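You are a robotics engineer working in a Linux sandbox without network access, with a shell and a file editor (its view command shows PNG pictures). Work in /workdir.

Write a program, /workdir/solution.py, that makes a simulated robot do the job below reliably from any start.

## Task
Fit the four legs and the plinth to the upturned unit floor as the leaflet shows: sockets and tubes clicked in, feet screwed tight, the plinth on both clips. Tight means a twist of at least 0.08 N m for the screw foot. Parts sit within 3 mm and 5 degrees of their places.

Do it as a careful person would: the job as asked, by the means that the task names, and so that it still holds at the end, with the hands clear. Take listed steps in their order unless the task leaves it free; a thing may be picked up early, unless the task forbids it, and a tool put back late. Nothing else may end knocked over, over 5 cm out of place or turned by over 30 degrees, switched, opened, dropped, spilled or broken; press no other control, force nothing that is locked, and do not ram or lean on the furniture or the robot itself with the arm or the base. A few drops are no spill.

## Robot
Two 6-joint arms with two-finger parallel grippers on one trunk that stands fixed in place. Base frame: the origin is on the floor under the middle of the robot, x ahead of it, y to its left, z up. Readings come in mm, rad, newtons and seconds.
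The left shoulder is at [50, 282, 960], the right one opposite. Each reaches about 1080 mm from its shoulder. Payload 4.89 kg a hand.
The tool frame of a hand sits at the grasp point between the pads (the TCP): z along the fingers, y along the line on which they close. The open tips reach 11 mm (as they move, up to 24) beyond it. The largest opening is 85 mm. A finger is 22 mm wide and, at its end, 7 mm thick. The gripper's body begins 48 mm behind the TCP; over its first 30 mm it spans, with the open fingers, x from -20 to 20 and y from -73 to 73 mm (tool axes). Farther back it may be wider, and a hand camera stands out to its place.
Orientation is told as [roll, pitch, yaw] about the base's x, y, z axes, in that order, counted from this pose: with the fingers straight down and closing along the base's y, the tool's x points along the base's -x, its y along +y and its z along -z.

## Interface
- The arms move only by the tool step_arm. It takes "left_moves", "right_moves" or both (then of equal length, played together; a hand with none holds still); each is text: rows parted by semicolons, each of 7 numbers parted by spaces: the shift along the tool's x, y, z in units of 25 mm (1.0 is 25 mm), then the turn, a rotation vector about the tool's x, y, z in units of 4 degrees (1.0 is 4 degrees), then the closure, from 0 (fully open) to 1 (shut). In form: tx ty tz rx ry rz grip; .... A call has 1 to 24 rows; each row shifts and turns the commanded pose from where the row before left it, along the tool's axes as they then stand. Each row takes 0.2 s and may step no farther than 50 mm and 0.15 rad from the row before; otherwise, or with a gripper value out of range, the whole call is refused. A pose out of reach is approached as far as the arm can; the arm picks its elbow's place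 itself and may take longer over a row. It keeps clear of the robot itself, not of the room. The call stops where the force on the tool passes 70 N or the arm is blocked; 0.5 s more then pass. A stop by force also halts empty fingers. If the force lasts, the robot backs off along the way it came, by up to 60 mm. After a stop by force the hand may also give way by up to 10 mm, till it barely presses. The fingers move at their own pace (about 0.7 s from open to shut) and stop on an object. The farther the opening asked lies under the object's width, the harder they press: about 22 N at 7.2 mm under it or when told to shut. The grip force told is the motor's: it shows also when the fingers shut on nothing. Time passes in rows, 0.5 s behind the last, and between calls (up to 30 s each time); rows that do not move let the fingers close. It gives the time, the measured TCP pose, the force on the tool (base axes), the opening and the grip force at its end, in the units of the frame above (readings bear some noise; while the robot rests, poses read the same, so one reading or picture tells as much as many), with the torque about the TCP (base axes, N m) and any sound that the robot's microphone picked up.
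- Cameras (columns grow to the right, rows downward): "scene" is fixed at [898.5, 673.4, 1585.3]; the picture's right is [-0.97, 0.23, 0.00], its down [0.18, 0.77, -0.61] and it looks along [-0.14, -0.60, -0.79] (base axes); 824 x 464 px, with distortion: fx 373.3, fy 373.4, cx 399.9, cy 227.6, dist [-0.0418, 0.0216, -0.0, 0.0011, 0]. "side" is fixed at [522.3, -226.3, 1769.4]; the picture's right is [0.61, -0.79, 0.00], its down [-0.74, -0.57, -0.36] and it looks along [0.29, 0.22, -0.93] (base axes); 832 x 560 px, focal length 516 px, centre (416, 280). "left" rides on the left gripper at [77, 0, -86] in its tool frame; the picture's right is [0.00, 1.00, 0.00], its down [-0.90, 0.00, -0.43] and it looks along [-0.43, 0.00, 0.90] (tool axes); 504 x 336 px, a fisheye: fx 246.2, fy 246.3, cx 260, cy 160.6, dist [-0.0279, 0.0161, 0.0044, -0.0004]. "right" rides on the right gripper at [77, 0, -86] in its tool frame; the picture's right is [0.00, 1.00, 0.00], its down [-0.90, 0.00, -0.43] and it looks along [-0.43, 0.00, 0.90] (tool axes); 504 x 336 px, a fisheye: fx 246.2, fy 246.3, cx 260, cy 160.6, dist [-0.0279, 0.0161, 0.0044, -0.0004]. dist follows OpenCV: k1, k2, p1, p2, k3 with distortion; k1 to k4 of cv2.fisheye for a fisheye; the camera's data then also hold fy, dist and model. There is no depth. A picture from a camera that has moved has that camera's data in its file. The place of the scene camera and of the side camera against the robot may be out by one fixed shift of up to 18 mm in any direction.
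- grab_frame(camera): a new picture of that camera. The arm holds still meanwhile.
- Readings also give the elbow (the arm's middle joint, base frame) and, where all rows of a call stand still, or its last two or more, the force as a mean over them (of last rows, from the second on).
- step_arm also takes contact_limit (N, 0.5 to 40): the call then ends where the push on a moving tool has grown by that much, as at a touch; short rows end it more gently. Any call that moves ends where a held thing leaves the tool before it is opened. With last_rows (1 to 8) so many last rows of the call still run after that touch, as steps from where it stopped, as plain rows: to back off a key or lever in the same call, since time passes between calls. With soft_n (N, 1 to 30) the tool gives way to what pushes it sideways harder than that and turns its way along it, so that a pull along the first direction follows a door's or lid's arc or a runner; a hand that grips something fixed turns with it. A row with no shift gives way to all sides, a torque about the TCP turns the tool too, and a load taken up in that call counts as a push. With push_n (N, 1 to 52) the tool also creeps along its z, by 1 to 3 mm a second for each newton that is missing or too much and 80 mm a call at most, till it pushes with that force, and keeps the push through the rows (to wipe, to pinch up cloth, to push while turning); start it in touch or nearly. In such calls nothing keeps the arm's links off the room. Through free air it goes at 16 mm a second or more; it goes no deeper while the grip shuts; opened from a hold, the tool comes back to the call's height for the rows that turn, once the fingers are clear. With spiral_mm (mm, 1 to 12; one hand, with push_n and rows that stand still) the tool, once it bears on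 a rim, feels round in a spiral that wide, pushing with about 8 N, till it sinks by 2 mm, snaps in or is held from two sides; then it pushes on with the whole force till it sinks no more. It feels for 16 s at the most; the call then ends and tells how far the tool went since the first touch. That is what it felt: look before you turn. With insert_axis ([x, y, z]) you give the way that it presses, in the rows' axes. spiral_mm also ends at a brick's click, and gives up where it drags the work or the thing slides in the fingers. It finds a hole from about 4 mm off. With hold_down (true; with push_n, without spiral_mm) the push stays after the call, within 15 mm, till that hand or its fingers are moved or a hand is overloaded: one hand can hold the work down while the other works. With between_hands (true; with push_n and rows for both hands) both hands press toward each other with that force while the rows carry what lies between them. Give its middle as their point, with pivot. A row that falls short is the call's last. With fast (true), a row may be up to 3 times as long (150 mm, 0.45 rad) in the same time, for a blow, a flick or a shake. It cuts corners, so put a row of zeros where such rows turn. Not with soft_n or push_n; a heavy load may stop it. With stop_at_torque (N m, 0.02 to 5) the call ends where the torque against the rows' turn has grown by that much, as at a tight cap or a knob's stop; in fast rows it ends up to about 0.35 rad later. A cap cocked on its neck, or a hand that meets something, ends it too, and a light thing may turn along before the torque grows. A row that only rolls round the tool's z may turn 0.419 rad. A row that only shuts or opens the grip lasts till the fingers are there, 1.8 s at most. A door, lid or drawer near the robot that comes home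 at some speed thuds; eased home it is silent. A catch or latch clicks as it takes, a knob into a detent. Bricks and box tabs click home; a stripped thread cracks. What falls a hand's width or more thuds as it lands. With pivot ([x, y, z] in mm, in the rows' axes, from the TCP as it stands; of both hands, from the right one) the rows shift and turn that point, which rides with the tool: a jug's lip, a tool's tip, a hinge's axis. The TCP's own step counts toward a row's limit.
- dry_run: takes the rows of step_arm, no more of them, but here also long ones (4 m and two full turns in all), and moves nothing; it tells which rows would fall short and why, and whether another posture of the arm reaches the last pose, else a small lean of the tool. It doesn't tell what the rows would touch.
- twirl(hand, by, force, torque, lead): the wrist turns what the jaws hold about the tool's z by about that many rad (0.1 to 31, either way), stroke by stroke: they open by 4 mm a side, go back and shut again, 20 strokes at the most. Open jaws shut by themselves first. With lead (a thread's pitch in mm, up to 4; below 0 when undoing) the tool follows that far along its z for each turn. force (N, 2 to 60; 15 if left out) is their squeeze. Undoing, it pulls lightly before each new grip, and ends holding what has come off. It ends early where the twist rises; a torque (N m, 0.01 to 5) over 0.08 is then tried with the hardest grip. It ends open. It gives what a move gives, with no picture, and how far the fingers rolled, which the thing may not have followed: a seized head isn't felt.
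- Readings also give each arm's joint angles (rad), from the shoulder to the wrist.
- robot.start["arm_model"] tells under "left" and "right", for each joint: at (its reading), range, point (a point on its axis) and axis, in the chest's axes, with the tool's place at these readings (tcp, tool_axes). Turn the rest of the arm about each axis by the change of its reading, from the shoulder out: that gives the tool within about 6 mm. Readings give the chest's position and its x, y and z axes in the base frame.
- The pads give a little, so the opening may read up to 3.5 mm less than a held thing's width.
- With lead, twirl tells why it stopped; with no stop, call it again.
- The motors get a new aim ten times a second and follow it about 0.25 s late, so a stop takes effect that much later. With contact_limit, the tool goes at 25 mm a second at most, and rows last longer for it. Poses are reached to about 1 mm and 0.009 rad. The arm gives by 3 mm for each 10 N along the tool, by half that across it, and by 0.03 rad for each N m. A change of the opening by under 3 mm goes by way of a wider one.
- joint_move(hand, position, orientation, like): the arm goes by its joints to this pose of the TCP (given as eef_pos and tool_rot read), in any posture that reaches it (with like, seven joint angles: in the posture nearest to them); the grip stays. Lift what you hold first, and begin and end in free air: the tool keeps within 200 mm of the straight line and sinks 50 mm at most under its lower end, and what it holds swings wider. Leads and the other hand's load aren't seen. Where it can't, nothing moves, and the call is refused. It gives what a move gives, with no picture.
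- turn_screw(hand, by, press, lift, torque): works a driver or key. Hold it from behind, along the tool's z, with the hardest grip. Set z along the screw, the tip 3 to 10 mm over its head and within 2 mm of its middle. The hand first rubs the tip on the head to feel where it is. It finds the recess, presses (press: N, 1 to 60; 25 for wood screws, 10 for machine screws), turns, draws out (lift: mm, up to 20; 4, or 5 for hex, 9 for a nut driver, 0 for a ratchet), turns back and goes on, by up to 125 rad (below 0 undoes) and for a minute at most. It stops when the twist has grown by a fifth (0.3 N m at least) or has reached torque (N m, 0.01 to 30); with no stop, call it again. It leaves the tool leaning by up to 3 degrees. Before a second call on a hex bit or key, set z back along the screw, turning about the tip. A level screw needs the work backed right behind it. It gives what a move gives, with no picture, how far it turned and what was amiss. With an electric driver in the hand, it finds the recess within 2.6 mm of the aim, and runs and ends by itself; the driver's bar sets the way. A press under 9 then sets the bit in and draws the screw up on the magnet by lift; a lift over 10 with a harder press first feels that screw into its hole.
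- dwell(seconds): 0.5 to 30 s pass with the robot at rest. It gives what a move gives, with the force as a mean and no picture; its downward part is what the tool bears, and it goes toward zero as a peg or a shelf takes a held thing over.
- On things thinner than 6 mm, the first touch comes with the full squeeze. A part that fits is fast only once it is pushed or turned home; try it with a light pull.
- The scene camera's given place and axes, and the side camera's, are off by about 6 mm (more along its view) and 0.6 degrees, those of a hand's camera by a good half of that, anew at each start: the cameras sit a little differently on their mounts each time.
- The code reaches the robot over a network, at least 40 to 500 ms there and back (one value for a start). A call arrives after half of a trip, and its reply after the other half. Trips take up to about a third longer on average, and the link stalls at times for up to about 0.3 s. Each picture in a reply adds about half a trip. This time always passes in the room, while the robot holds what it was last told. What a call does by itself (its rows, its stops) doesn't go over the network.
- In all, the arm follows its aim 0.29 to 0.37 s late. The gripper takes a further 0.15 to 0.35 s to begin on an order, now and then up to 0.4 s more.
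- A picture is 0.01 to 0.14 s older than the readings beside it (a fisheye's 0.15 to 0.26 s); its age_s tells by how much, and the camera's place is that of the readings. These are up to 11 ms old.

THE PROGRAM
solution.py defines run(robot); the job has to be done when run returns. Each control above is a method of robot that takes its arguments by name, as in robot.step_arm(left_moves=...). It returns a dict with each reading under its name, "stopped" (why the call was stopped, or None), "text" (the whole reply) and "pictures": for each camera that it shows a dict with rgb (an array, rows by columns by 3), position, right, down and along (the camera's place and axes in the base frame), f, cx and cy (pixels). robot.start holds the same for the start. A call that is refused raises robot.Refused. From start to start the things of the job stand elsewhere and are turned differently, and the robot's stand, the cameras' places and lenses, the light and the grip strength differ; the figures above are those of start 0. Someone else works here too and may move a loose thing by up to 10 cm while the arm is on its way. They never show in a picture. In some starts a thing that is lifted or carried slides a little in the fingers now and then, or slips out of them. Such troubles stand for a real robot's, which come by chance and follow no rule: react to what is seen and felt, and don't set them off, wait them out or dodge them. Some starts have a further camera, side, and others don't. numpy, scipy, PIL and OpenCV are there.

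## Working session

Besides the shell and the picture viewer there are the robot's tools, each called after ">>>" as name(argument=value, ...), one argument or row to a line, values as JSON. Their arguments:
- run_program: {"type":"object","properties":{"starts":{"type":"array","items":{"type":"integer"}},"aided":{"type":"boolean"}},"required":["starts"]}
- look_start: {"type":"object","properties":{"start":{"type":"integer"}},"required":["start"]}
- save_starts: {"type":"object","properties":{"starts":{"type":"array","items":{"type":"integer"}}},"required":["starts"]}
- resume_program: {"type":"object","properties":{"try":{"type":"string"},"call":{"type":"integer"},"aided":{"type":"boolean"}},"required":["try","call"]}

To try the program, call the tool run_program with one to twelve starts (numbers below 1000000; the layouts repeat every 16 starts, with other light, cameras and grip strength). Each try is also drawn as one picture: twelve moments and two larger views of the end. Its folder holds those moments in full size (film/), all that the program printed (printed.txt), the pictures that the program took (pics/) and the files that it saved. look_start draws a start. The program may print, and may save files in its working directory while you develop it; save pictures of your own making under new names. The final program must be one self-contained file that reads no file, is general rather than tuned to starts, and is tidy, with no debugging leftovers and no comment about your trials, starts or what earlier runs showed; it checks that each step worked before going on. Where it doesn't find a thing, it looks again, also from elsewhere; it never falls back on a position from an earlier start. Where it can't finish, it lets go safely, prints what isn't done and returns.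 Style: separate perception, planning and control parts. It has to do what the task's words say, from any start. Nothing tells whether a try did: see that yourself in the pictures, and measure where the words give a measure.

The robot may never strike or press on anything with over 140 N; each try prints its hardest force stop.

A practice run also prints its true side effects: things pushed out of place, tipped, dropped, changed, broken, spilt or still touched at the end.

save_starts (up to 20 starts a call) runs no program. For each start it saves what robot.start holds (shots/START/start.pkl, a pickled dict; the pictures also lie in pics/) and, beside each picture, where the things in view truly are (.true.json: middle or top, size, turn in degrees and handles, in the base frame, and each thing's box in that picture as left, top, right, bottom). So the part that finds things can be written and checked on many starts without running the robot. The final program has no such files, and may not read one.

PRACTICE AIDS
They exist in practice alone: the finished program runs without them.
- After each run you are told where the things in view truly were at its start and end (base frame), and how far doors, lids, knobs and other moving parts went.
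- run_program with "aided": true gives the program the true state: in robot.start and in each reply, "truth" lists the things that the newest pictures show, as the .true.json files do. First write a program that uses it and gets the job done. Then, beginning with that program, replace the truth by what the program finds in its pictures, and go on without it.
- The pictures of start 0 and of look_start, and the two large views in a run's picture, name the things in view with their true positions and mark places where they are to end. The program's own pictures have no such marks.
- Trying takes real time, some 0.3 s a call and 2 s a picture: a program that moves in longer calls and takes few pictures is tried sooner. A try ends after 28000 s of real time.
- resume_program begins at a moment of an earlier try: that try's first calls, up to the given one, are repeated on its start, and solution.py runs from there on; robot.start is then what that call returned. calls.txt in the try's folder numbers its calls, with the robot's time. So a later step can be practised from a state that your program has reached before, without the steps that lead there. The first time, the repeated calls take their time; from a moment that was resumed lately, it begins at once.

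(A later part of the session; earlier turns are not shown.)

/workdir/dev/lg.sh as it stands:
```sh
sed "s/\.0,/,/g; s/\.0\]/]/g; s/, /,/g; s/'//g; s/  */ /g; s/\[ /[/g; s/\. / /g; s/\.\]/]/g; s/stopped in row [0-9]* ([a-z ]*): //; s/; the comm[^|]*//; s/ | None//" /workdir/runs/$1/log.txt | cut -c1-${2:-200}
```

```bash
cd /workdir; for s in 113 132 150 167 186 194 216 236 253 270 89 96; do echo "== $s"; bash dev/lg.sh 029_start$s 420 | grep -e FINAL -e CRASH; done; bash dev/lg.sh 029_start186 | awk '/clip of leg 1/{f=1} f' | head -50
```

```text
== 113
[765 t1412] FINAL c[0 -1 0]T0y0 c[0 -1 0]T0y1 f[0 -1 -1]T0 f[0 -2 -1]T0 f[-0 0 -1]T0 f[-0 -1 -1]T0 p[-1 -1 0]T0y0 s[0 -1 0]T0 s[-0 0 0]T0 s[-0 -1 0]T0 s[0 0 0]T0 t[0 -1 0.5]T0 t[-0 0 0.5]T0 t[-0 -1 0.5]T0 t[0 0 0.5]T0
== 132
[835 t1630] FINAL c[0.9 -0.2 0 ]T0y0 c[1 -1.4 0 ]T0y0 f[0.3 0.5 -1 ]T0 f[0.6 -1.7 -1 ]T0 f[-0.4 0.7 -1 ]T0 f[-1.2 -0.8 -1 ]T0 p[0.8 -0.9 0 ]T0y0 s[0.4 -0.7 0 ]T0 s[-0.2 -0.3 0 ]T0 s[-0.3 -0.5 0 ]T0 s[0.3 0.5 0 ]T0 t[0.4 -0.7 0.5]T0 t[-0.3 -0.5 0.5]T0 t[-0.4 0.7 0.5]T0 t[0.3 0.5 0.5]T0
== 150
[753 t1699] FINAL c[-1.1 -2.1 0 ]T0y1 c[-1.6 0.4 0 ]T0y1 f[0.5 1.1 -1 ]T0 f[-0 -0.6 -1 ]T0 f[-1 0.5 -1 ]T0 f[-1.5 -1.1 -1 ]T0 p[-1.8 -0.7 0 ]T0y1 s[0 -1.6 0 ]T0 s[-0.5 -1.1 0 ]T0 s[-1 0.5 0 ]T0 s[0.6 0.1 0 ]T0 t[-0 -0.6 0.5]T0 t[-0.5 -1.1 0.5]T0 t[-1 0.5 0.5]T0 t[0.5 1.1 0.5]T0
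== 167
[705 t1442] FINAL c[0 -1 0]T0y0 c[0 -1 0]T0y1 f[0 0 -1]T0 f[0 0 -1]T0 f[-0 0 -1]T0 f[-0 0 -1]T0 p[-2 0 0]T0y0 s[-0 0 0]T0 s[-0 0 0]T0 s[0 0 0]T0 s[0 0 0]T0 t[-0 0 0.5]T0 t[-0 0 0.5]T0 t[0 0 0.5]T0 t[0 0 0.5]T0
== 186
[786 t1598] FINAL c[159.5 -60.1 -50 ]T0y151 c[204.8 44 -50 ]T0y36 f[36.9 -83.1 -129 ]T0 f[112.1 62.4 -129 ]T0 f[132.8 47.7 -129 ]T0 f[244.9 33.3 -129 ]T0 p[401.3 -46.7 -14 ]T0y-84 s[0 -0.3 0 ]T0 s[-0 0.3 0 ]T0 s[-0 0.5 0 ]T0 s[-1 -0.6 0 ]T0 t[0 -0.3 0.5]T0 t[0.1 -0.5 0.5]T0 t[-0 0.3 0.5]T0 t[-1 -0.6 0.5]T0
== 194
[724 t1399] FINAL c[-0.2 -1 0 ]T0y0 c[0.1 0.2 0 ]T0y0 f[0.6 -1 -1 ]T0 f[1.1 0 -1 ]T0 f[1.5 0.2 -1 ]T0 f[-0.1 0.1 -1 ]T0 p[0.4 -1.1 0 ]T0y0 s[0.6 -1 0 ]T0 s[1.2 -1 0 ]T0 s[-0.1 0.1 0 ]T0 s[0.5 0.1 0 ]T0 t[0.6 -1 0.5]T0 t[-0.1 0.1 0.5]T0 t[1.1 0 0.5]T0 t[1.5 0.2 0.5]T0
== 216
[817 t1568] FINAL c[1 -1 0]T0y-1 c[1 -2 0]T0y0 f[1 0 -1]T0 f[1 -2 -1]T0 f[-0 0 -1]T0 f[-0 -1 -1]T0 p[1 -1 0]T0y0 s[1 -1 0]T0 s[-0 0 0]T0 s[-0 -1 0]T0 s[1 0 0]T0 t[1 -1 0.5]T0 t[-0 0 0.5]T0 t[-0 -1 0.5]T0 t[1 0 0.5]T0
== 236
[810 t1531] FINAL c[-0.7 -0.5 0 ]T0y0 c[-1.3 -0.3 0 ]T1y0 f[-0.3 1.2 -1 ]T1 f[-0.8 1.4 0 ]T1 f[-1.3 0.5 -1 ]T0 f[-1.7 -1.3 -1 ]T1 p[-1.8 -0.9 0 ]T0y0 s[-0.2 0.2 0 ]T1 s[-0.2 -0.5 0 ]T0 s[-0.8 0.4 0 ]T1 s[-0.8 -0.3 0 ]T1 t[-0.2 0.2 0.5]T1 t[-0.8 1.4 0.5]T1 t[-0.8 -0.3 0.5]T1 t[-1.3 0.5 0.5]T0
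== 253
[777 t1438] FINAL c[0 -0.9 0 ]T0y0 c[-0.3 0.1 0 ]T0y0 f[0.1 0.1 -1 ]T0 f[0.4 0.1 -1 ]T0 f[-0.1 -0.1 -1 ]T0 f[-0.4 -0.1 -1 ]T0 p[0.1 0.2 0 ]T0y0 s[-0.1 -0.1 0 ]T0 s[-0.4 -0.1 0 ]T0 s[0.1 0.1 0 ]T0 s[0.4 0.1 0 ]T0 t[-0.1 -0.1 0.5]T0 t[-0.4 -0.1 0.5]T0 t[0.1 0.1 0.5]T0 t[0.4 0.1 0.5]T0
== 270
[910 t1722] FINAL c[-1.2 0.8 0 ]T0y1 c[-7.4 -2.4 0 ]T0y48 f[0.4 -0.7 -1 ]T0 f[-1.4 0.8 -1 ]T0 f[-1.5 0.4 -1 ]T0 f[2.6 1.6 0 ]T1 p[-0.1 -0.9 0 ]T0y1 s[0.4 -0.7 0 ]T0 s[-1.4 0.8 0 ]T0 s[-1.6 -0.6 0 ]T0 s[0.6 0.6 0 ]T1 t[0.4 -0.7 0.5]T0 t[-1.4 0.8 0.5]T0 t[-1.6 -0.6 0.5]T0 t[1.6 1.6 0.5]T1
== 89
[655 t1337] FINAL c[-0.2 -1 -0 ]T0y1 c[-0.6 0.5 -0 ]T0y1 f[0.5 1.1 -1 ]T0 f[1 -0.5 -1 ]T0 f[-0.6 -0.1 -1 ]T0 f[-1 1.5 -1 ]T0 p[-1.9 0.3 -0 ]T0y0 s[1 -0.5 0 ]T0 s[-0.6 -0.1 0 ]T0 s[-1 1.5 0 ]T0 s[0.5 1.1 0 ]T0 t[1 -0.5 0.5]T0 t[-0.6 -0.1 0.5]T0 t[-1 1.5 0.5]T0 t[0.5 1.1 0.5]T0
== 96
[829 t1711] FINAL c[0.2 -1.7 0 ]T1y-1 c[1.2 0.4 0 ]T0y-1 f[0.1 1 -1 ]T0 f[0.1 -0.9 -1 ]T0 f[0.4 -3 0 ]T1 f[1.1 0.2 -1 ]T0 p[0.1 -1.2 0 ]T0y-1 s[0.1 -0.9 0 ]T0 s[0.8 -0.8 0 ]T1 s[0.1 1 0 ]T0 s[1.1 0.2 0 ]T0 t[0.1 -0.9 0.5]T0 t[1.1 -1.7 0.5]T1 t[0.1 1 0.5]T0 t[1.1 0.2 0.5]T0
[239 t456] STEP fit the clip of leg 1
[253 t496] panel True panel [785 55 730] err[-0.5 0.3 -1 ] T0/0 dyaw0.2
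[253 t496] onleg tube 0 (np.float64(0.84),tube [867 142 807] err[-0.3 -0.6 -1.3] T0/0)
[253 t496] onleg clip 0 None
[253 t496] onleg foot 0 None
[253 t496] onleg tube 1 (np.float64(0.75),tube [848 -46 806] err[-0.4 0.6 -1.7] T0/0)
[253 t496] onleg clip 1 None
[253 t496] onleg foot 1 None
[253 t496] onleg tube 2 (np.float64(0.87),tube [724 157 806] err[-0.4 0.4 -1.9] T0/0)
[253 t496] onleg foot 2 None
[253 t496] onleg tube 3 (np.float64(0.82),tube [704 -32 806] err[0.1 -0.2 -2 ] T0/0)
[253 t496] onleg foot 3 None
[253 t496] checked panel [785 55 730] err[-0.5 0.3 -1 ] T0/0 dyaw0.2 s0 s1 s2 s3 t0 t1 t2 t3
[276 t530] search [0,0,2,3,0] []
[276 t530] STEP fit the clip of leg 1
[293 t580] panel True panel [785 55 730] err[-0.5 0.3 -1 ] T0/0 dyaw0.2
[293 t580] onleg tube 0 (np.float64(0.9),tube [867 142 806] err[-0.2 -0.8 -1.9] T0/0)
[293 t580] onleg clip 0 None
[293 t580] onleg foot 0 None
[293 t580] onleg tube 1 (np.float64(0.64),tube [848 -47 806] err[-0.1 0.4 -2.4] T0/0)
[293 t580] onleg clip 1 None
[293 t580] onleg foot 1 None
[293 t580] onleg tube 2 (np.float64(0.88),tube [723 157 806] err[-0.7 0.2 -1.9] T0/0)
[293 t580] onleg foot 2 None
[293 t580] onleg tube 3 (np.float64(0.86),tube [704 -32 807] err[0.2 -0.3 -1.4] T0/0)
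[293 t580] onleg foot 3 None
[293 t580] checked panel [785 55 730] err[-0.5 0.3 -1 ] T0/0 dyaw0.2 s0 s1 s2 s3 t0 t1 t2 t3
[316 t614] search [0,0,2,3,0] []
[316 t614] STEP fit the clip of leg 1
[331 t659] panel True panel [785 55 730] err[-0.5 0.3 -1 ] T0/0 dyaw0.2
[331 t659] onleg tube 0 (np.float64(0.84),tube [867 142 806] err[-0.3 -0.6 -1.6] T0/0)
[331 t659] onleg clip 0 None
[331 t659] onleg foot 0 None
[331 t659] onleg tube 1 (np.float64(0.78),tube [848 -47 806] err[-0.3 0.4 -2.1] T0/0)
[331 t659] onleg clip 1 None
[331 t659] onleg foot 1 None
[331 t659] onleg tube 2 (np.float64(0.85),tube [724 157 806] err[-0.3 0.3 -1.8] T0/0)
[331 t659] onleg foot 2 None
[331 t659] onleg tube 3 (np.float64(0.8),tube [704 -32 806] err[0.1 -0.2 -1.9] T0/0)
[331 t659] onleg foot 3 None
[331 t659] checked panel [785 55 730] err[-0.5 0.3 -1 ] T0/0 dyaw0.2 s0 s1 s2 s3 t0 t1 t2 t3
[354 t693] search [0,0,2,3,0] []
[354 t693] STEP fit the clip of leg 1
[370 t741] panel True panel [785 55 730] err[-0.5 0.3 -1 ] T0/0 dyaw0.2
[370 t741] onleg tube 0 (np.float64(0.89),tube [867 142 806] err[-0.3 -0.7 -1.7] T0/0)
[370 t741] onleg clip 0 None
[370 t741] onleg foot 0 None
[370 t741] onleg tube 1 (np.float64(0.67),tube [848 -47 806] err[-0.1 0.5 -2.4] T0/0)
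[370 t741] onleg clip 1 None
[370 t741] onleg foot 1 None
```

```bash
cd /workdir; bash dev/lg.sh 029_start270 230 | awk '/clip of leg 1/{f=1} f' | grep -v -e '  see True' -e 'panel True' | head -120
```

```text
[320 t583] STEP fit the clip of leg 1
[320 t583] PICK clip [828 -306 737] T1 right lean 8 cost 2.0 open 62.0
[326 t596] see True clip [828 -313 737] err[0.8 -0 1.6] T1/0 dyaw0.6
[329 t599] see True clip [828 -313 737] err[1.1 0 1.5] T1/0 dyaw-0.1
[333 t604] see True clip [828 -313 736] err[1.2 -0.1 0.9] T1/0 dyaw-0.1
[338 t614] held clip [830 -46 906] err[-0.1 -0.8 2.4] T0/1 dyaw0.1 -> [-0.1 -0.8 2.4] T0/1 dyaw0.1
[343 t622] STEP fit the clip of leg 2
[343 t622] PICK clip [805 -208 737] T2 right lean -8 cost 2.3 open 62.0
[346 t626] see True clip [804 -201 737] err[0.2 1.2 1.8] T2/0 dyaw-0.1
[349 t629] see True clip [804 -201 737] err[0.2 1.3 1.9] T2/0 dyaw-0.1
[354 t635] see True clip [804 -201 736] err[0.1 1.4 1.3] T2/0 dyaw-0.2
[359 t643] held clip [639 -54 907] err[1 0.3 2.6] T0/2 dyaw0.3 -> [1 0.3 2.6] T0/2 dyaw0.3
[364 t652] STEP fit the foot of leg 1
[364 t652] PICK foot [629 -329 740] T0 right lean 0 cost 0.9 open 72.0
[367 t658] see True foot [630 -329 740] err[0.5 0.9 -0.6] T0/0
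[370 t661] see True foot [630 -329 740] err[0.6 0.9 -0.7] T0/0
[374 t665] see True foot [630 -329 740] err[0.9 1 -0.8] T0/0
[380 t676] held foot [824 -51 914] err[-0.4 -0.5 -0.4] T0/0 -> [-0.4 -0.5 -0.4] T0/0
[385 t682] STEP tighten the foot of leg 1
[433 t776] turns right 0 90:0 90:2 90:3 90:2 90:1 90:-1 90:3 90:1 90:0 90:5 90:1 90:14 20:11 20:11
[439 t789] onleg foot 0 (np.float64(0.74),foot [824 -50 869] err[-0.4 -0 -0.5] T1/0)
[439 t789] STEP turn the clip of leg 1 outward
[447 t811] clip 84.9 clip [831 -50 785] err[0.2 -0.4 -0.1] T0/0 dyaw0.5
[463 t837] turns right 0 75:11
[463 t837] STEP turn the clip of leg 1 outward
[470 t853] clip 9.2 clip [825 -57 785] err[0.2 1 0.1] T0/0 dyaw-1.3
[487 t880] turns right 0 9:12
[487 t880] STEP turn the clip of leg 1 outward
[494 t895] clip 2.1 clip [825 -57 785] err[-0.3 1.2 -0.4] T0/1 dyaw0.6
[494 t895] STEP fit the foot of leg 3
[494 t895] PICK foot [605 -204 740] T0 left lean 0 cost 0.9 open 72.0
[499 t910] see True foot [606 -204 740] err[0.5 0.1 -0.6] T0/0
[502 t914] see True foot [606 -204 740] err[0.7 0.1 -0.6] T0/0
[506 t918] see True foot [606 -204 740] err[0.7 0.1 -0.6] T0/0
[511 t926] held foot [817 93 913] err[-0.2 0.4 -0.8] T0/1 -> [-0.2 0.4 -0.8] T0/1
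[513 t929] ! the force on the tool changed by as much as was asked; the c 
[516 t933] STEP tighten the foot of leg 3
[563 t1026] turns left 0 90:-2 90:-1 90:-1 90:1 90:0 90:-1 90:1 90:3 90:1 90:1 90:-1 90:10 20:13 20:14
[569 t1040] onleg foot 2 (np.float64(0.78),foot [817 93 869] err[0.1 -0.5 -0.3] T1/0)
[569 t1040] STEP fit the foot of leg 2
[569 t1040] PICK foot [725 -215 741] T0 right lean 0 cost 0.8 open 72.0
[573 t1052] see True foot [726 -215 741] err[0.5 0.4 -0.1] T0/0
[576 t1054] see True foot [726 -214 740] err[0.9 0.8 -0.8] T0/0
[580 t1059] see True foot [726 -214 740] err[1.1 0.8 -0.9] T0/0
[583 t1065] ! the held thing left the tool| thud 
[583 t1065] SAYS Setback: the part slipped out of the fingers
[600 t1105] onleg foot 0 (np.float64(0.65),foot [825 -50 870] err[-0.2 0.9 1.2] T0/1)
[600 t1105] onleg tube 1 (np.float64(0.64),tube [634 -58 807] err[0.2 0.2 -1 ] T0/0)
[600 t1105] onleg clip 1 (np.float64(0.75),clip [639 -53 784] err[1.2 1 -0.6] T0/0 dyaw0.4)
[600 t1105] onleg foot 1 None
[600 t1105] onleg foot 2 (np.float64(0.78),foot [818 94 869] err[0.7 -0.2 -0.3] T0/0)
[600 t1105] onleg tube 3 (np.float64(0.78),tube [628 86 807] err[-0 -0.2 -1.3] T0/0)
[600 t1105] onleg foot 3 None
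[600 t1105] checked panel [726 18 731] err[1.2 0.1 -0.2] T0/0 dyaw0.4 s0 s2 s1 s3 t0 t2 t1 t3 c0 c1 f0 f2
[617 t1148] again [646 -76 936] [0,0,0,1,0] []
[630 t1182] onleg foot 0 (np.float64(0.62),foot [825 -50 870] err[-0 0.9 0.5] T0/1)
[630 t1182] onleg tube 1 (np.float64(0.67),tube [634 -58 807] err[0.4 0.1 -1.1] T0/0)
[630 t1182] onleg clip 1 (np.float64(0.73),clip [639 -53 785] err[1.1 0.8 -0.4] T0/0 dyaw-0.5)
[630 t1182] onleg foot 1 None
[630 t1182] onleg foot 2 (np.float64(0.74),foot [817 94 869] err[0.5 -0.2 -0.2] T0/0)
[630 t1182] onleg tube 3 (np.float64(0.8),tube [628 86 807] err[-0.1 -0.2 -1.2] T0/0)
[630 t1182] onleg foot 3 None
[630 t1182] checked panel [726 18 731] err[1.2 0.1 -0.2] T0/0 dyaw0.4 s0 s2 s1 s3 t0 t2 t1 t3 c0 c1 f0 f2
[653 t1210] search [0,0,0,0,0] [foot [890 -248 744] err[1.1 0.4 -0.6] T79/79]
[653 t1210] STEP fit the foot of leg 2
[653 t1210] PICK foot [731 -330 740] T1 right lean 8 cost 0.8 open 72.0
[657 t1224] see True foot [732 -329 740] err[0.6 0.5 -0.6] T1/0
[660 t1227] see True foot [732 -330 740] err[1 0.5 -0.8] T1/0
[664 t1232] see True foot [732 -330 740] err[1 0.4 -0.7] T1/0
[670 t1241] held foot [634 -57 914] err[-0.1 -0.2 -0.3] T0/0 -> [-0.1 -0.2 -0.3] T0/0
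[675 t1247] STEP tighten the foot of leg 2
[724 t1347] turns right 0 90:4 90:4 90:6 90:-2 90:2 90:2 90:5 90:2 90:-2 90:2 90:3 90:13 20:12 20:6 90:19 20:15 20:14
[732 t1365] onleg foot 1 (np.float64(0.77),foot [634 -58 868] err[-0 -0.3 -0.6] T0/0)
[732 t1365] STEP turn the clip of leg 2 outward
[739 t1382] clip 325.3 clip [631 -63 785] err[0.5 0.7 -0.3] T0/0 dyaw0.7
[761 t1422] turns right 0 270:19 45:11
[761 t1422] STEP turn the clip of leg 2 outward
[767 t1435] clip 10.5 clip [635 -64 785] err[0.2 0.3 -0.1] T0/0 dyaw0.9
[782 t1461] turns right 0 10:8
[782 t1461] STEP turn the clip of leg 2 outward
[788 t1470] clip -0.3 clip [634 -64 785] err[0.1 1 -0.3] T0/0 dyaw0.1
[788 t1470] STEP fit the foot of leg 4
[788 t1470] PICK foot [890 -248 744] T79 right lean 48 cost 2.4 open 72.0
[791 t1477] see True foot [890 -248 745] err[0.9 0.1 -0.4] T78/79
[794 t1480] see True foot [890 -248 744] err[0.8 -0.4 -0.5] T78/79
[798 t1485] see True foot [890 -249 744] err[0.5 -0.8 -1.1] T79/79
[804 t1498] held foot [628 86 913] err[-0.3 -0.7 1.2] T0/2 -> [-0.3 -0.7 1.2] T0/2
[809 t1504] STEP tighten the foot of leg 4
[857 t1598] turns right 0 90:4 90:7 90:4 90:4 90:6 90:0 90:0 90:4 90:3 90:1 90:6 90:10 20:10 20:12
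[864 t1612] onleg foot 3 (np.float64(0.68),foot [626 85 869] err[0.7 0.3 -1.1] T1/1)
[864 t1612] STEP hang the plinth on its clips
[864 t1612] PICK plinth [761 -404 796] T0 right lean 0 cost 0.6 open 32.0
[867 t1618] see True plinth [761 -400 796] err[1.2 0.8 0.1] T0/0 dyaw-0.0
[871 t1623] see True plinth [761 -400 796] err[1.1 1.1 0.2] T0/0 dyaw-0.1
[886 t1663] plinth plinth [727 -105 841] err[1.3 -0 -0.1] T0/0 dyaw0.3 -> plinth [727 -105 841] err[1.1 0 -0.3] T0/0 dyaw0.2
[888 t1668] ! the force on the tool changed by as much as was asked; the 
[888 t1668] feel 2.0 True [1.73 -1.39 -1.04] [-0.2 0.1 -5.1]
[890 t1672] ! the force on the tool changed by as much as was asked; the 
[890 t1672] feel 4.0 True [-0.45 0.16 3.06] [-0.7 -1.7 -1.7]
[892 t1676] STEP check the finished work
[907 t1716] onleg foot 0 (np.float64(0.48),foot [824 -50 870] err[-0.2 1 0.9] T0/0)
[907 t1716] onleg foot 1 (np.float64(0.55),foot [634 -57 869] err[0.3 0.9 -0.1] T1/0)
[907 t1716] onleg foot 2 (np.float64(0.69),foot [818 94 869] err[0.6 -0.2 0.1] T0/0)
[907 t1716] onleg foot 3 (np.float64(0.68),foot [626 86 869] err[0.8 0.6 -0.9] T0/1)
[907 t1716] checked panel [726 18 731] err[1.2 0.1 -0.2] T0/0 dyaw0.3 s0 s2 s1 s3 t0 t2 t1 t3 c0 c1 f0 f2 f1 f3 pNone
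[907 t1716] plinth plinth [731 -95 810] err[1.8 -0.8 -0.2] T0/0 dyaw-0.7 -> plinth [730 -94 810] err[1.1 0.1 -0.4] T0/0 dyaw-0.3
[910 t1722] FINAL c[-1.2 0.8 0 ]T0y1 c[-7.4 -2.4 0 ]T0y48 f[0.4 -0.7 -1 ]T0 f[-1.4 0.8 -1 ]T0 f[-1.5 0.4 -1 ]T0 f[2.6 1.6 0 ]T1 p[-0.1 -0.9 0 ]T0y1 s[0.4 -0.7 0 ]T0 s[-1.4 0.8 0 ]T0 s[-1.6 -0.6 0 ]T0 s[0.6 0.6 0 ]T1 t[0.4 -0.7 0.5
[910 t1722] SAYS Done: the four legs and the plinth are fitted.
[910 t1722] END
```

```bash
cd /workdir; wc -l dev/src/*; ls runs | tail -30; cat dev/mk.sh dev/lg.sh
```

```text
    97 dev/src/00_head.py
   216 dev/src/10_things.py
   110 dev/src/20_arm.py
   668 dev/src/30_see.py
   506 dev/src/40_plan.py
   128 dev/src/50_control.py
   611 dev/src/60_job.py
  2336 total
017_start9
018_start9
019_start9
020_start9
021_start9
022_start9
023_start25
023_start9
024_start9
025_start9
026_start41
026_start9
027_start41
027_start57
027_start9
028_start41
028_start73
028_start9
029_start113
029_start132
029_start150
029_start167
029_start186
029_start194
029_start216
029_start236
029_start253
029_start270
029_start89
029_start96
cd /workdir; cat dev/src/*.py $@ > solution.py; python -m pyflakes solution.py 2>/dev/null; python -c "import ast;ast.parse(open('solution.py').read())"
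sed "s/\.0,/,/g; s/\.0\]/]/g; s/, /,/g; s/'//g; s/  */ /g; s/\[ /[/g; s/\. / /g; s/\.\]/]/g; s/stopped in row [0-9]* ([a-z ]*): //; s/; the comm[^|]*//; s/ | None//" /workdir/runs/$1/log.txt | cut -c1-${2:-200}
```

```bash
cd /workdir; cat dev/src/00_head.py dev/src/10_things.py dev/src/20_arm.py
```

```text
"""Fit four legs and a plinth to an upturned unit floor with a two-armed robot.

The file has five parts: the things of the job, the arms, perception, planning and control.
Lengths are in mm, angles in rad, forces in N. A pose is a 4 x 4 matrix in the base frame.
"""
import copy
import itertools
from dataclasses import dataclass, field
from functools import cache, cached_property, partial

import cv2
import numpy as np
from scipy import ndimage
from scipy.spatial import ConvexHull, cKDTree
from scipy.spatial.transform import Rotation

DEG = np.pi / 180
X, Y, Z = np.eye(3)


class Failure(Exception):
    """A step did not work out; the message says which."""


def frame(axes=np.eye(3), origin=(0, 0, 0)):
    """Pose, or stack of poses, from rotation matrices and positions."""
    axes, origin = np.asarray(axes, float), np.asarray(origin, float)
    pose = np.zeros(np.broadcast_shapes(axes.shape[:-2], origin.shape[:-1]) + (4, 4))
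    pose[..., :3, :3], pose[..., :3, 3], pose[..., 3, 3] = axes, origin, 1
    return pose


def shift(*offset):
    return frame(origin=np.stack(np.broadcast_arrays(*offset), -1))


def raised(pose, height):
    return shift(0, 0, height) @ pose


def turn(axis, angle):
    vector = np.asarray(angle, float)[..., None] * axis
    return frame(Rotation.from_rotvec(vector.reshape(-1, 3)).as_matrix().reshape(vector.shape + (3,)))


def inverse(pose):
    return np.linalg.inv(pose)


def carry(pose, points):
    """Points (n x 3) of a frame, or of a stack of frames, told in the parent frame."""
    return points @ np.swapaxes(pose[..., :3, :3], -1, -2) + pose[..., None, :3, 3]


def length(vectors):
    return np.sqrt(np.einsum("...i,...i", vectors, vectors))


def unit(vectors):
    return vectors / (length(vectors)[..., None] + 1e-12)


def wrap(angle):
    return (angle + np.pi) % (2 * np.pi) - np.pi


def heading(pose):
    """How far a level pose is turned about the vertical."""
    return np.arctan2(pose[..., 1, 0], pose[..., 0, 0])


def slant(pose):
    """Angle between a pose's z axis and the vertical."""
    return np.arccos(np.clip(pose[..., 2, 2], -1, 1))


def apart(first, second):
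    return float(np.linalg.norm(first[:3, 3] - second[:3, 3]))


def rotation_between(first, second):
    """Rotation vector from one pose to another, in the axes of the first."""
    return Rotation.from_matrix(first[:3, :3].T @ second[:3, :3]).as_rotvec()


def ramp(value, zero, one):
    return np.clip((value - zero) / (one - zero), 0, 1)


def median(values, otherwise):
    """The median of those values that are numbers."""
    numbers = np.asarray(values)[np.isfinite(values)]
    return np.median(numbers) if len(numbers) else otherwise


def lattice(*axes):
    return np.stack(np.meshgrid(*axes, indexing="ij"), -1)


# ======================================================================================
# The things of the job
# ======================================================================================

@dataclass(frozen=True)
class Round:
    """A cylinder about the z axis, hollow if it has a bore."""
    low: float
    high: float
    radius: float
    bore: float = 0.0

    def distance(self, points):
        radial = np.hypot(points[..., 0], points[..., 1])
        side = np.maximum(radial - self.radius, self.bore - radial if self.bore else -np.inf)
        end = np.maximum(self.low - points[..., 2], points[..., 2] - self.high)
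        return np.hypot(np.maximum(side, 0), np.maximum(end, 0)) + np.minimum(np.maximum(side, end), 0)

    def entry(self, eye, rays):
        """Where eye + t * ray first meets the solid; infinite for a miss."""
        ends = np.array([[self.low - eye[2]], [self.high - eye[2]]]) / (rays[:, 2] + 1e-9)
        square = rays[:, 0] ** 2 + rays[:, 1] ** 2 + 1e-9
        middle = -(rays[:, :2] @ eye[:2]) / square
        miss = eye[:2] @ eye[:2] - middle ** 2 * square
        half = np.sqrt(np.maximum(self.radius ** 2 - miss, 0) / square)
        first, last = np.maximum(ends.min(0), middle - half), np.minimum(ends.max(0), middle + half)
        hollow = miss + square * ((ends - middle) ** 2).max(0) < self.bore ** 2
        return np.where((first < last) & (last > 0) & ~hollow, first, np.inf)

    def edges(self, eye, step):
        """Points and tangents of every line that can be part of the outline."""
        lines = [circle(radius, level, step) for radius in (self.radius, self.bore) if radius
                 for level in (self.low, self.high)]
        reach = np.hypot(eye[0], eye[1])
        if reach > self.radius:
            for side in (-1, 1):
                angle = np.arctan2(eye[1], eye[0]) + side * np.arccos(self.radius / reach)
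                foot = self.radius * np.array([np.cos(angle), np.sin(angle), 0])
                lines.append(segment(foot + self.low * Z, foot + self.high * Z, step))
        return lines


@dataclass(frozen=True)
class Box:
    low: tuple
    high: tuple

    def distance(self, points):
        beyond = np.maximum(self.low - points, points - self.high)
        return np.linalg.norm(np.maximum(beyond, 0), axis=-1) + np.minimum(beyond.max(-1), 0)

    def entry(self, eye, rays):
        ends = (np.array([self.low, self.high]) - eye)[:, None] / (rays + 1e-9)
        first, last = ends.min(0).max(-1), ends.max(0).min(-1)
        return np.where((first < last) & (last > 0), first, np.inf)

    def edges(self, eye, step):
        return [box_edges(self, step)]


@cache
def box_edges(box, step):
    corners = np.array(list(itertools.product(*zip(box.low, box.high))), float)
    lines = [segment(a, b, step) for a, b in itertools.combinations(corners, 2) if np.sum(a != b) == 1]
    return tuple(np.vstack(column) for column in zip(*lines))


@cache
def circle(radius, level, step):
    angle = np.linspace(0, 2 * np.pi, max(12, int(2 * np.pi * radius / step)), endpoint=False)
    cos, sin = np.cos(angle), np.sin(angle)
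    return np.stack([radius * cos, radius * sin, level + 0 * cos], -1), np.stack([-sin, cos, 0 * cos], -1)


def segment(start, end, step):
    count = max(1, int(np.linalg.norm(end - start) / step))
    share = (np.arange(count)[:, None] + 0.5) / count
    return start + share * (end - start), np.tile(unit(end - start), (count, 1))


@dataclass(frozen=True, eq=False)
class Shape:
    """A kind of thing. Its z axis points up once it is fitted, and tone names its colour."""
    name: str
    tone: str
    solids: tuple
    holes: tuple = ()
    marks: tuple = ()           # flat shapes of another tone on its faces

    def distance(self, points):
        return np.min([solid.distance(points) for solid in self.solids], axis=0)

    def entry(self, eye, rays):
        return np.min([solid.entry(eye, rays) for solid in self.solids], axis=0)

    @cached_property
    def rim(self):
        """Points along all edges."""
        return np.vstack([points for solid in self.solids for points, _ in solid.edges(np.zeros(3), 5)])

    @cached_property
    def middle(self):
        return np.array([0, 0, (self.rim[:, 2].min() + self.rim[:, 2].max()) / 2])

    @cached_property
    def size(self):
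        return float(np.linalg.norm(self.rim - self.middle, axis=1).max())


HOLE_RADIUS = 7.5
PANEL_THICKNESS = 19.5          # with the mat under it
LABEL_MIDDLE, LABEL_AREA = 81.0, 110 * 40.0
POCKET_LEVEL = 36.0

MOUTH = Shape("mouth", "deep", (Round(41.9, 42, 19),))
SOCKET = Shape("socket", "dark", (Round(0, 12, 7), Round(12, 16, 29), Round(16, 42, 23)), marks=(MOUTH,))
TUBE = Shape("tube", "dark", (Round(0, 104, 18.5), Round(104, 125, 15)))
FOOT = Shape("foot", "dark", (Round(0, 36, 21), Round(36, 42, 28)))
CLIP = Shape("clip", "orange", (Round(0, 14, 23, 19), Box((-7.5, 22, 0.5), (7.5, 35, 8)),
                                Box((-10.3, 34.3, 2), (10.3, 36.7, 24)), Box((-6.5, 34.3, 23), (6.5, 36.7, 30))))
PANEL = Shape("panel", "white", (Box((-150, -135, -18), (150, 135, 0)),),
              holes=((-95, 72), (95, 72), (-95, -72), (95, -72)))
PLINTH = Shape("plinth", "green", (Box((-150, -8, 0), (150, 8, 140)),))
HOLDER = Shape("holder", "white", (Box((-75, -75, -18), (75, 75, 0)),),
               holes=((-45, 45), (45, 45), (-45, -45), (45, -45)))

STOCK = {SOCKET: 4, TUBE: 4, CLIP: 2, FOOT: 4, PLINTH: 1}
SEAT_LEVEL = {SOCKET: -12.0, TUBE: 5.0, CLIP: 30.0, FOOT: 108.0}     # over the panel's top
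FRONT_LEGS = (0, 1)             # the holes on the label's side
PLACES = [(shape, leg) for shape in SEAT_LEVEL for leg in (FRONT_LEGS if shape is CLIP else range(4))]
ENTRY = {SOCKET: 12.0, TUBE: 25.0, CLIP: 100.0, FOOT: 22.0}          # over its seat, a part first meets the leg
THREAD, PITCH = 12.0, 4.0       # how far a foot screws down, and by how much in a turn
PLINTH_SEAT = shift(0, 117, 0)


@dataclass(eq=False)
class Thing:
    shape: Shape
    pose: np.ndarray
    views: list = field(default_factory=list)       # pictures that show it where it now is
    merit: float = 1.0                              # how well it suits them

    @property
    def middle(self):
        return carry(self.pose, self.shape.middle[None])[0]

    @property
    def top(self):
        return carry(self.pose, self.shape.rim)[:, 2].max()

    def distance(self, points):
        return self.shape.distance((points - self.pose[:3, 3]) @ self.pose[:3, :3])

    def entry(self, eye, rays):
        return self.shape.entry((eye - self.pose[:3, 3]) @ self.pose[:3, :3], rays @ self.pose[:3, :3])


def inside(border, points):
    """How far points lie inside a convex border, given as lines (a, b, c)."""
    return -(points[..., :2] @ border[:, :2].T + border[:, 2]).max(-1)


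class World:
    """What is known of the bench: the panel, what is fitted to it and what lies around."""

    def __init__(self, panel):
        self.panel = panel
        self.first_place = panel.pose.copy()
        self.table = panel.pose[2, 3] - PANEL_THICKNESS
        self.loose = []             # parts still to be fitted
        self.fitted = {}            # (shape, leg) -> part; the plinth's leg is None
        self.holder = None
        self.boards = []
        self.table_outline = None
        self.work_area = None       # the outline round the parts as they were laid out
        self.tried = []             # tool poses that a second try had better avoid

    def seat(self, shape, leg):
        """Where a part belongs, in the panel's frame."""
        return PLINTH_SEAT if shape is PLINTH else shift(*PANEL.holes[leg], SEAT_LEVEL[shape])

    def fit(self, shape, leg, pose):
        self.fitted[shape, leg] = Thing(shape, self.panel.pose @ pose)

    def leg_under(self, part):
        """The leg on which an upright part stands, or None."""
        offsets = length(carry(inverse(self.panel.pose), part.middle[None])[:, :2] - PANEL.holes)
        return int(offsets.argmin()) if offsets.min() < 6 and slant(part.pose) < 10 * DEG else None

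    def finished(self, panel_pose):
        """The bench as it will be with all legs on and the panel at this pose."""
        world = copy.copy(self)
        world.panel, world.loose, world.fitted = Thing(PANEL, panel_pose), self.stock(PLINTH), {}
        for shape, leg in PLACES:
            world.fit(shape, leg, world.seat(shape, leg))
        return world

    def stock(self, shape):
        return [part for part in self.loose if part.shape is shape]

    def seated(self, shape, leg):
        """Where a part belongs, in the base frame."""
        return self.panel.pose @ self.seat(shape, leg)

    def leg(self, leg):
        return [part for (_, where), part in self.fitted.items() if where == leg]

    def move_panel(self, moved):
        for thing in (self.panel, *self.fitted.values()):
            thing.pose = moved @ thing.pose

    def things(self, without=()):
        everything = [self.panel, self.holder, *self.boards, *self.loose, *self.fitted.values()]
        return [thing for thing in everything if thing is not None and thing not in without]


# ======================================================================================
# The arms
# ======================================================================================

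FULL_OPENING = 85.0
TOOL_DOWN = frame(np.diag([-1.0, 1.0, -1.0]))
CAMERA_ON_TOOL = frame(np.array([[0, -0.903, -0.4296], [1, 0, 0], [0, -0.4296, 0.903]]), (77, 0, -86))
HAND = Shape("hand", "dark", (Box((-14, -24, -48), (14, 24, 24)), Box((-22, -72, -95), (22, 72, -35)),
                              Box((-62, -32, -135), (104, 32, -78)), Round(-250, -90, 45)))


def tool_pose(position, yaw=0.0, lean=0.0):
    """Fingers down, leaned about their closing line by lean and turned about the vertical by yaw."""
    return frame(origin=position) @ turn(Z, yaw) @ turn(Y, -np.asarray(lean)) @ TOOL_DOWN


def finger_tip(opening):
    """How far the finger tips reach beyond the TCP."""
    return np.sqrt(57.0 ** 2 - (opening / 2 - 6) ** 2) - 33


def hand_spheres(opening, closes_to=None):
    """The gripper as rows of (x, y, z, radius) in the tool frame, with the tips' way as it closes."""
    half, tip = opening / 2, finger_tip(opening)
    longest = finger_tip(opening if closes_to is None else closes_to)
    elbow = 54 + 11 * opening / FULL_OPENING
    finger = [(x, half + 3.5, z, 3.5) for x in (-8.3, 0, 8.3) for z in (longest - 2.8, tip - 11, tip - 21, tip - 31)]
    finger += [(x, y, z, 10) for x in (-8, 8) for y, z in
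               ((half + 11, tip - 44), (half + 21, tip - 53), ((half + 21 + elbow) / 2, -55), (elbow, -70),
                (elbow, -85), (0, -58), (18, -58), (36, -58))]
    finger += [(0, 30, -82, 22), (82, 8, -102, 21)]
    body = [(0, 0, -82, 22), (52, 0, -115, 18), (-42, 0, -102, 20), (0, 0, -125, 42), (0, 0, -160, 42),
            (0, 0, -200, 42)]
    return np.array(finger + [(x, -y, z, radius) for x, y, z, radius in finger if y] + body, float)


class Arm:
    """Kinematics of one arm.

    A posture is (azimuth, out, up, pitch, splay, roll): the direction of the arm's plane, the
    place of the first wrist joint in that plane, and the three wrist angles.
    """
    UPPER, FORE, OFFSET, WRIST, TOOL = 425.0, 392.0, 134.0, 100.0, 242.0
    REACH, ROLL = 814.0, 3.0

    def __init__(self, name, start):
        self.name, self.side = name, 1 if name == "left" else -1
        joint = np.array(start["arm_model"][name]["point"][0])
        self.base = start["chest position"] + joint @ np.array(start["chest axes"])
        self.parking = tool_pose((450, 520 * self.side, 1090))
        self.partner = []           # the other arm, as it stands while this one works

    def posture(self, pose):
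        along = pose[..., :3, 2]
        wrist = pose[..., :3, 3] - self.TOOL * along - self.base
        radius = np.maximum(np.hypot(wrist[..., 0], wrist[..., 1]), self.OFFSET + 1)
        azimuth = np.arctan2(wrist[..., 1], wrist[..., 0]) + self.side * np.arcsin(self.OFFSET / radius)
        ahead = along[..., 0] * np.cos(azimuth) + along[..., 1] * np.sin(azimuth)
        aside = along[..., 1] * np.cos(azimuth) - along[..., 0] * np.sin(azimuth)
        pitch, splay = np.arctan2(ahead, -along[..., 2]), np.arcsin(np.clip(aside, -1, 1))
        rest = inverse(self._wrist_axes(azimuth, pitch, splay)) @ pose
        out = np.sqrt(radius ** 2 - self.OFFSET ** 2) - self.WRIST * np.cos(pitch)
        up = wrist[..., 2] - self.WRIST * np.sin(pitch)
        return np.stack([azimuth, out, up, pitch, splay, heading(rest)], -1)

    @staticmethod
    def _wrist_axes(azimuth, pitch, splay):
        return turn(Z, azimuth) @ turn(Y, -pitch) @ turn(X, splay) @ TOOL_DOWN

    def pose(self, posture):
        azimuth, out, up, pitch, splay, roll = np.moveaxis(posture, -1, 0)
        wrist = shift(out + self.WRIST * np.cos(pitch), -self.side * self.OFFSET, up + self.WRIST * np.sin(pitch))
        centre = self.base + (turn(Z, azimuth) @ wrist)[..., :3, 3]
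        return frame(origin=centre) @ self._wrist_axes(azimuth, pitch, splay) @ turn(Z, roll) @ shift(0, 0, self.TOOL)

    def slack(self, pose):
        """Reach to spare at these poses; below zero where the arm cannot take them."""
        _, out, up, pitch, splay, roll = np.moveaxis(self.posture(pose), -1, 0)
        allowed = (abs(roll) < self.ROLL) & (abs(splay) < 62 * DEG) & (pitch > -55 * DEG) & (pitch < 75 * DEG)
        return np.where(allowed & (out > 150), self.REACH - np.hypot(out, up), -1000.0)

    def pulled_in(self, pose, slack=4.0):
        """The same pose, drawn toward the shoulder as far as it takes to reach it."""
        posture = self.posture(pose)
        longest = np.sqrt(np.maximum((self.REACH - slack) ** 2 - posture[..., 2] ** 2, 0))
        posture[..., 1] = np.minimum(posture[..., 1], longest)
        return self.pose(posture)

    def bulk(self, pose):
        """The hand and the arm behind it as things to keep clear of."""
        centres, _ = self.spheres(pose[None], np.zeros((0, 4)))
        link = Shape("arm", "dark", (Round(-50, 50, 50),))
        return [Thing(HAND, pose)] + [Thing(link, shift(*centre)) for centre in centres[0]]

    def spheres(self, poses, hand):
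        """Centres (n x m x 3) and radii (m) of spheres round the hand, the wrist and the forearm."""
        azimuth, out, up, pitch, _, _ = self.posture(poses).T
        span = np.minimum(np.hypot(out, up), self.UPPER + self.FORE - 0.1)
        rise = np.arctan2(up, out) + np.arccos((self.UPPER ** 2 + span ** 2 - self.FORE ** 2) / (2 * self.UPPER * span))
        joint = np.stack([out, 0 * out, up], -1)
        elbow = self.UPPER * np.stack([np.cos(rise), 0 * rise, np.sin(rise)], -1)
        inward, link = -self.side * Y, np.stack([np.cos(pitch), 0 * pitch, np.sin(pitch)], -1)
        centres = [joint + share * (elbow - joint) for share in np.arange(0, 0.9, 0.1)]
        centres += [joint + across * inward for across in (-15, 45, 90)]
        centres += [joint + self.OFFSET * inward + reach * link for reach in (-20, 15, 55, 100)]
        links = self.base + np.stack(centres, 1) @ np.swapaxes(turn(Z, azimuth)[:, :3, :3], 1, 2)
        radii = np.concatenate([hand[:, 3], np.full(len(centres), 47.0)])
        return np.concatenate([carry(poses, hand[:, :3]), links], 1), radii
```

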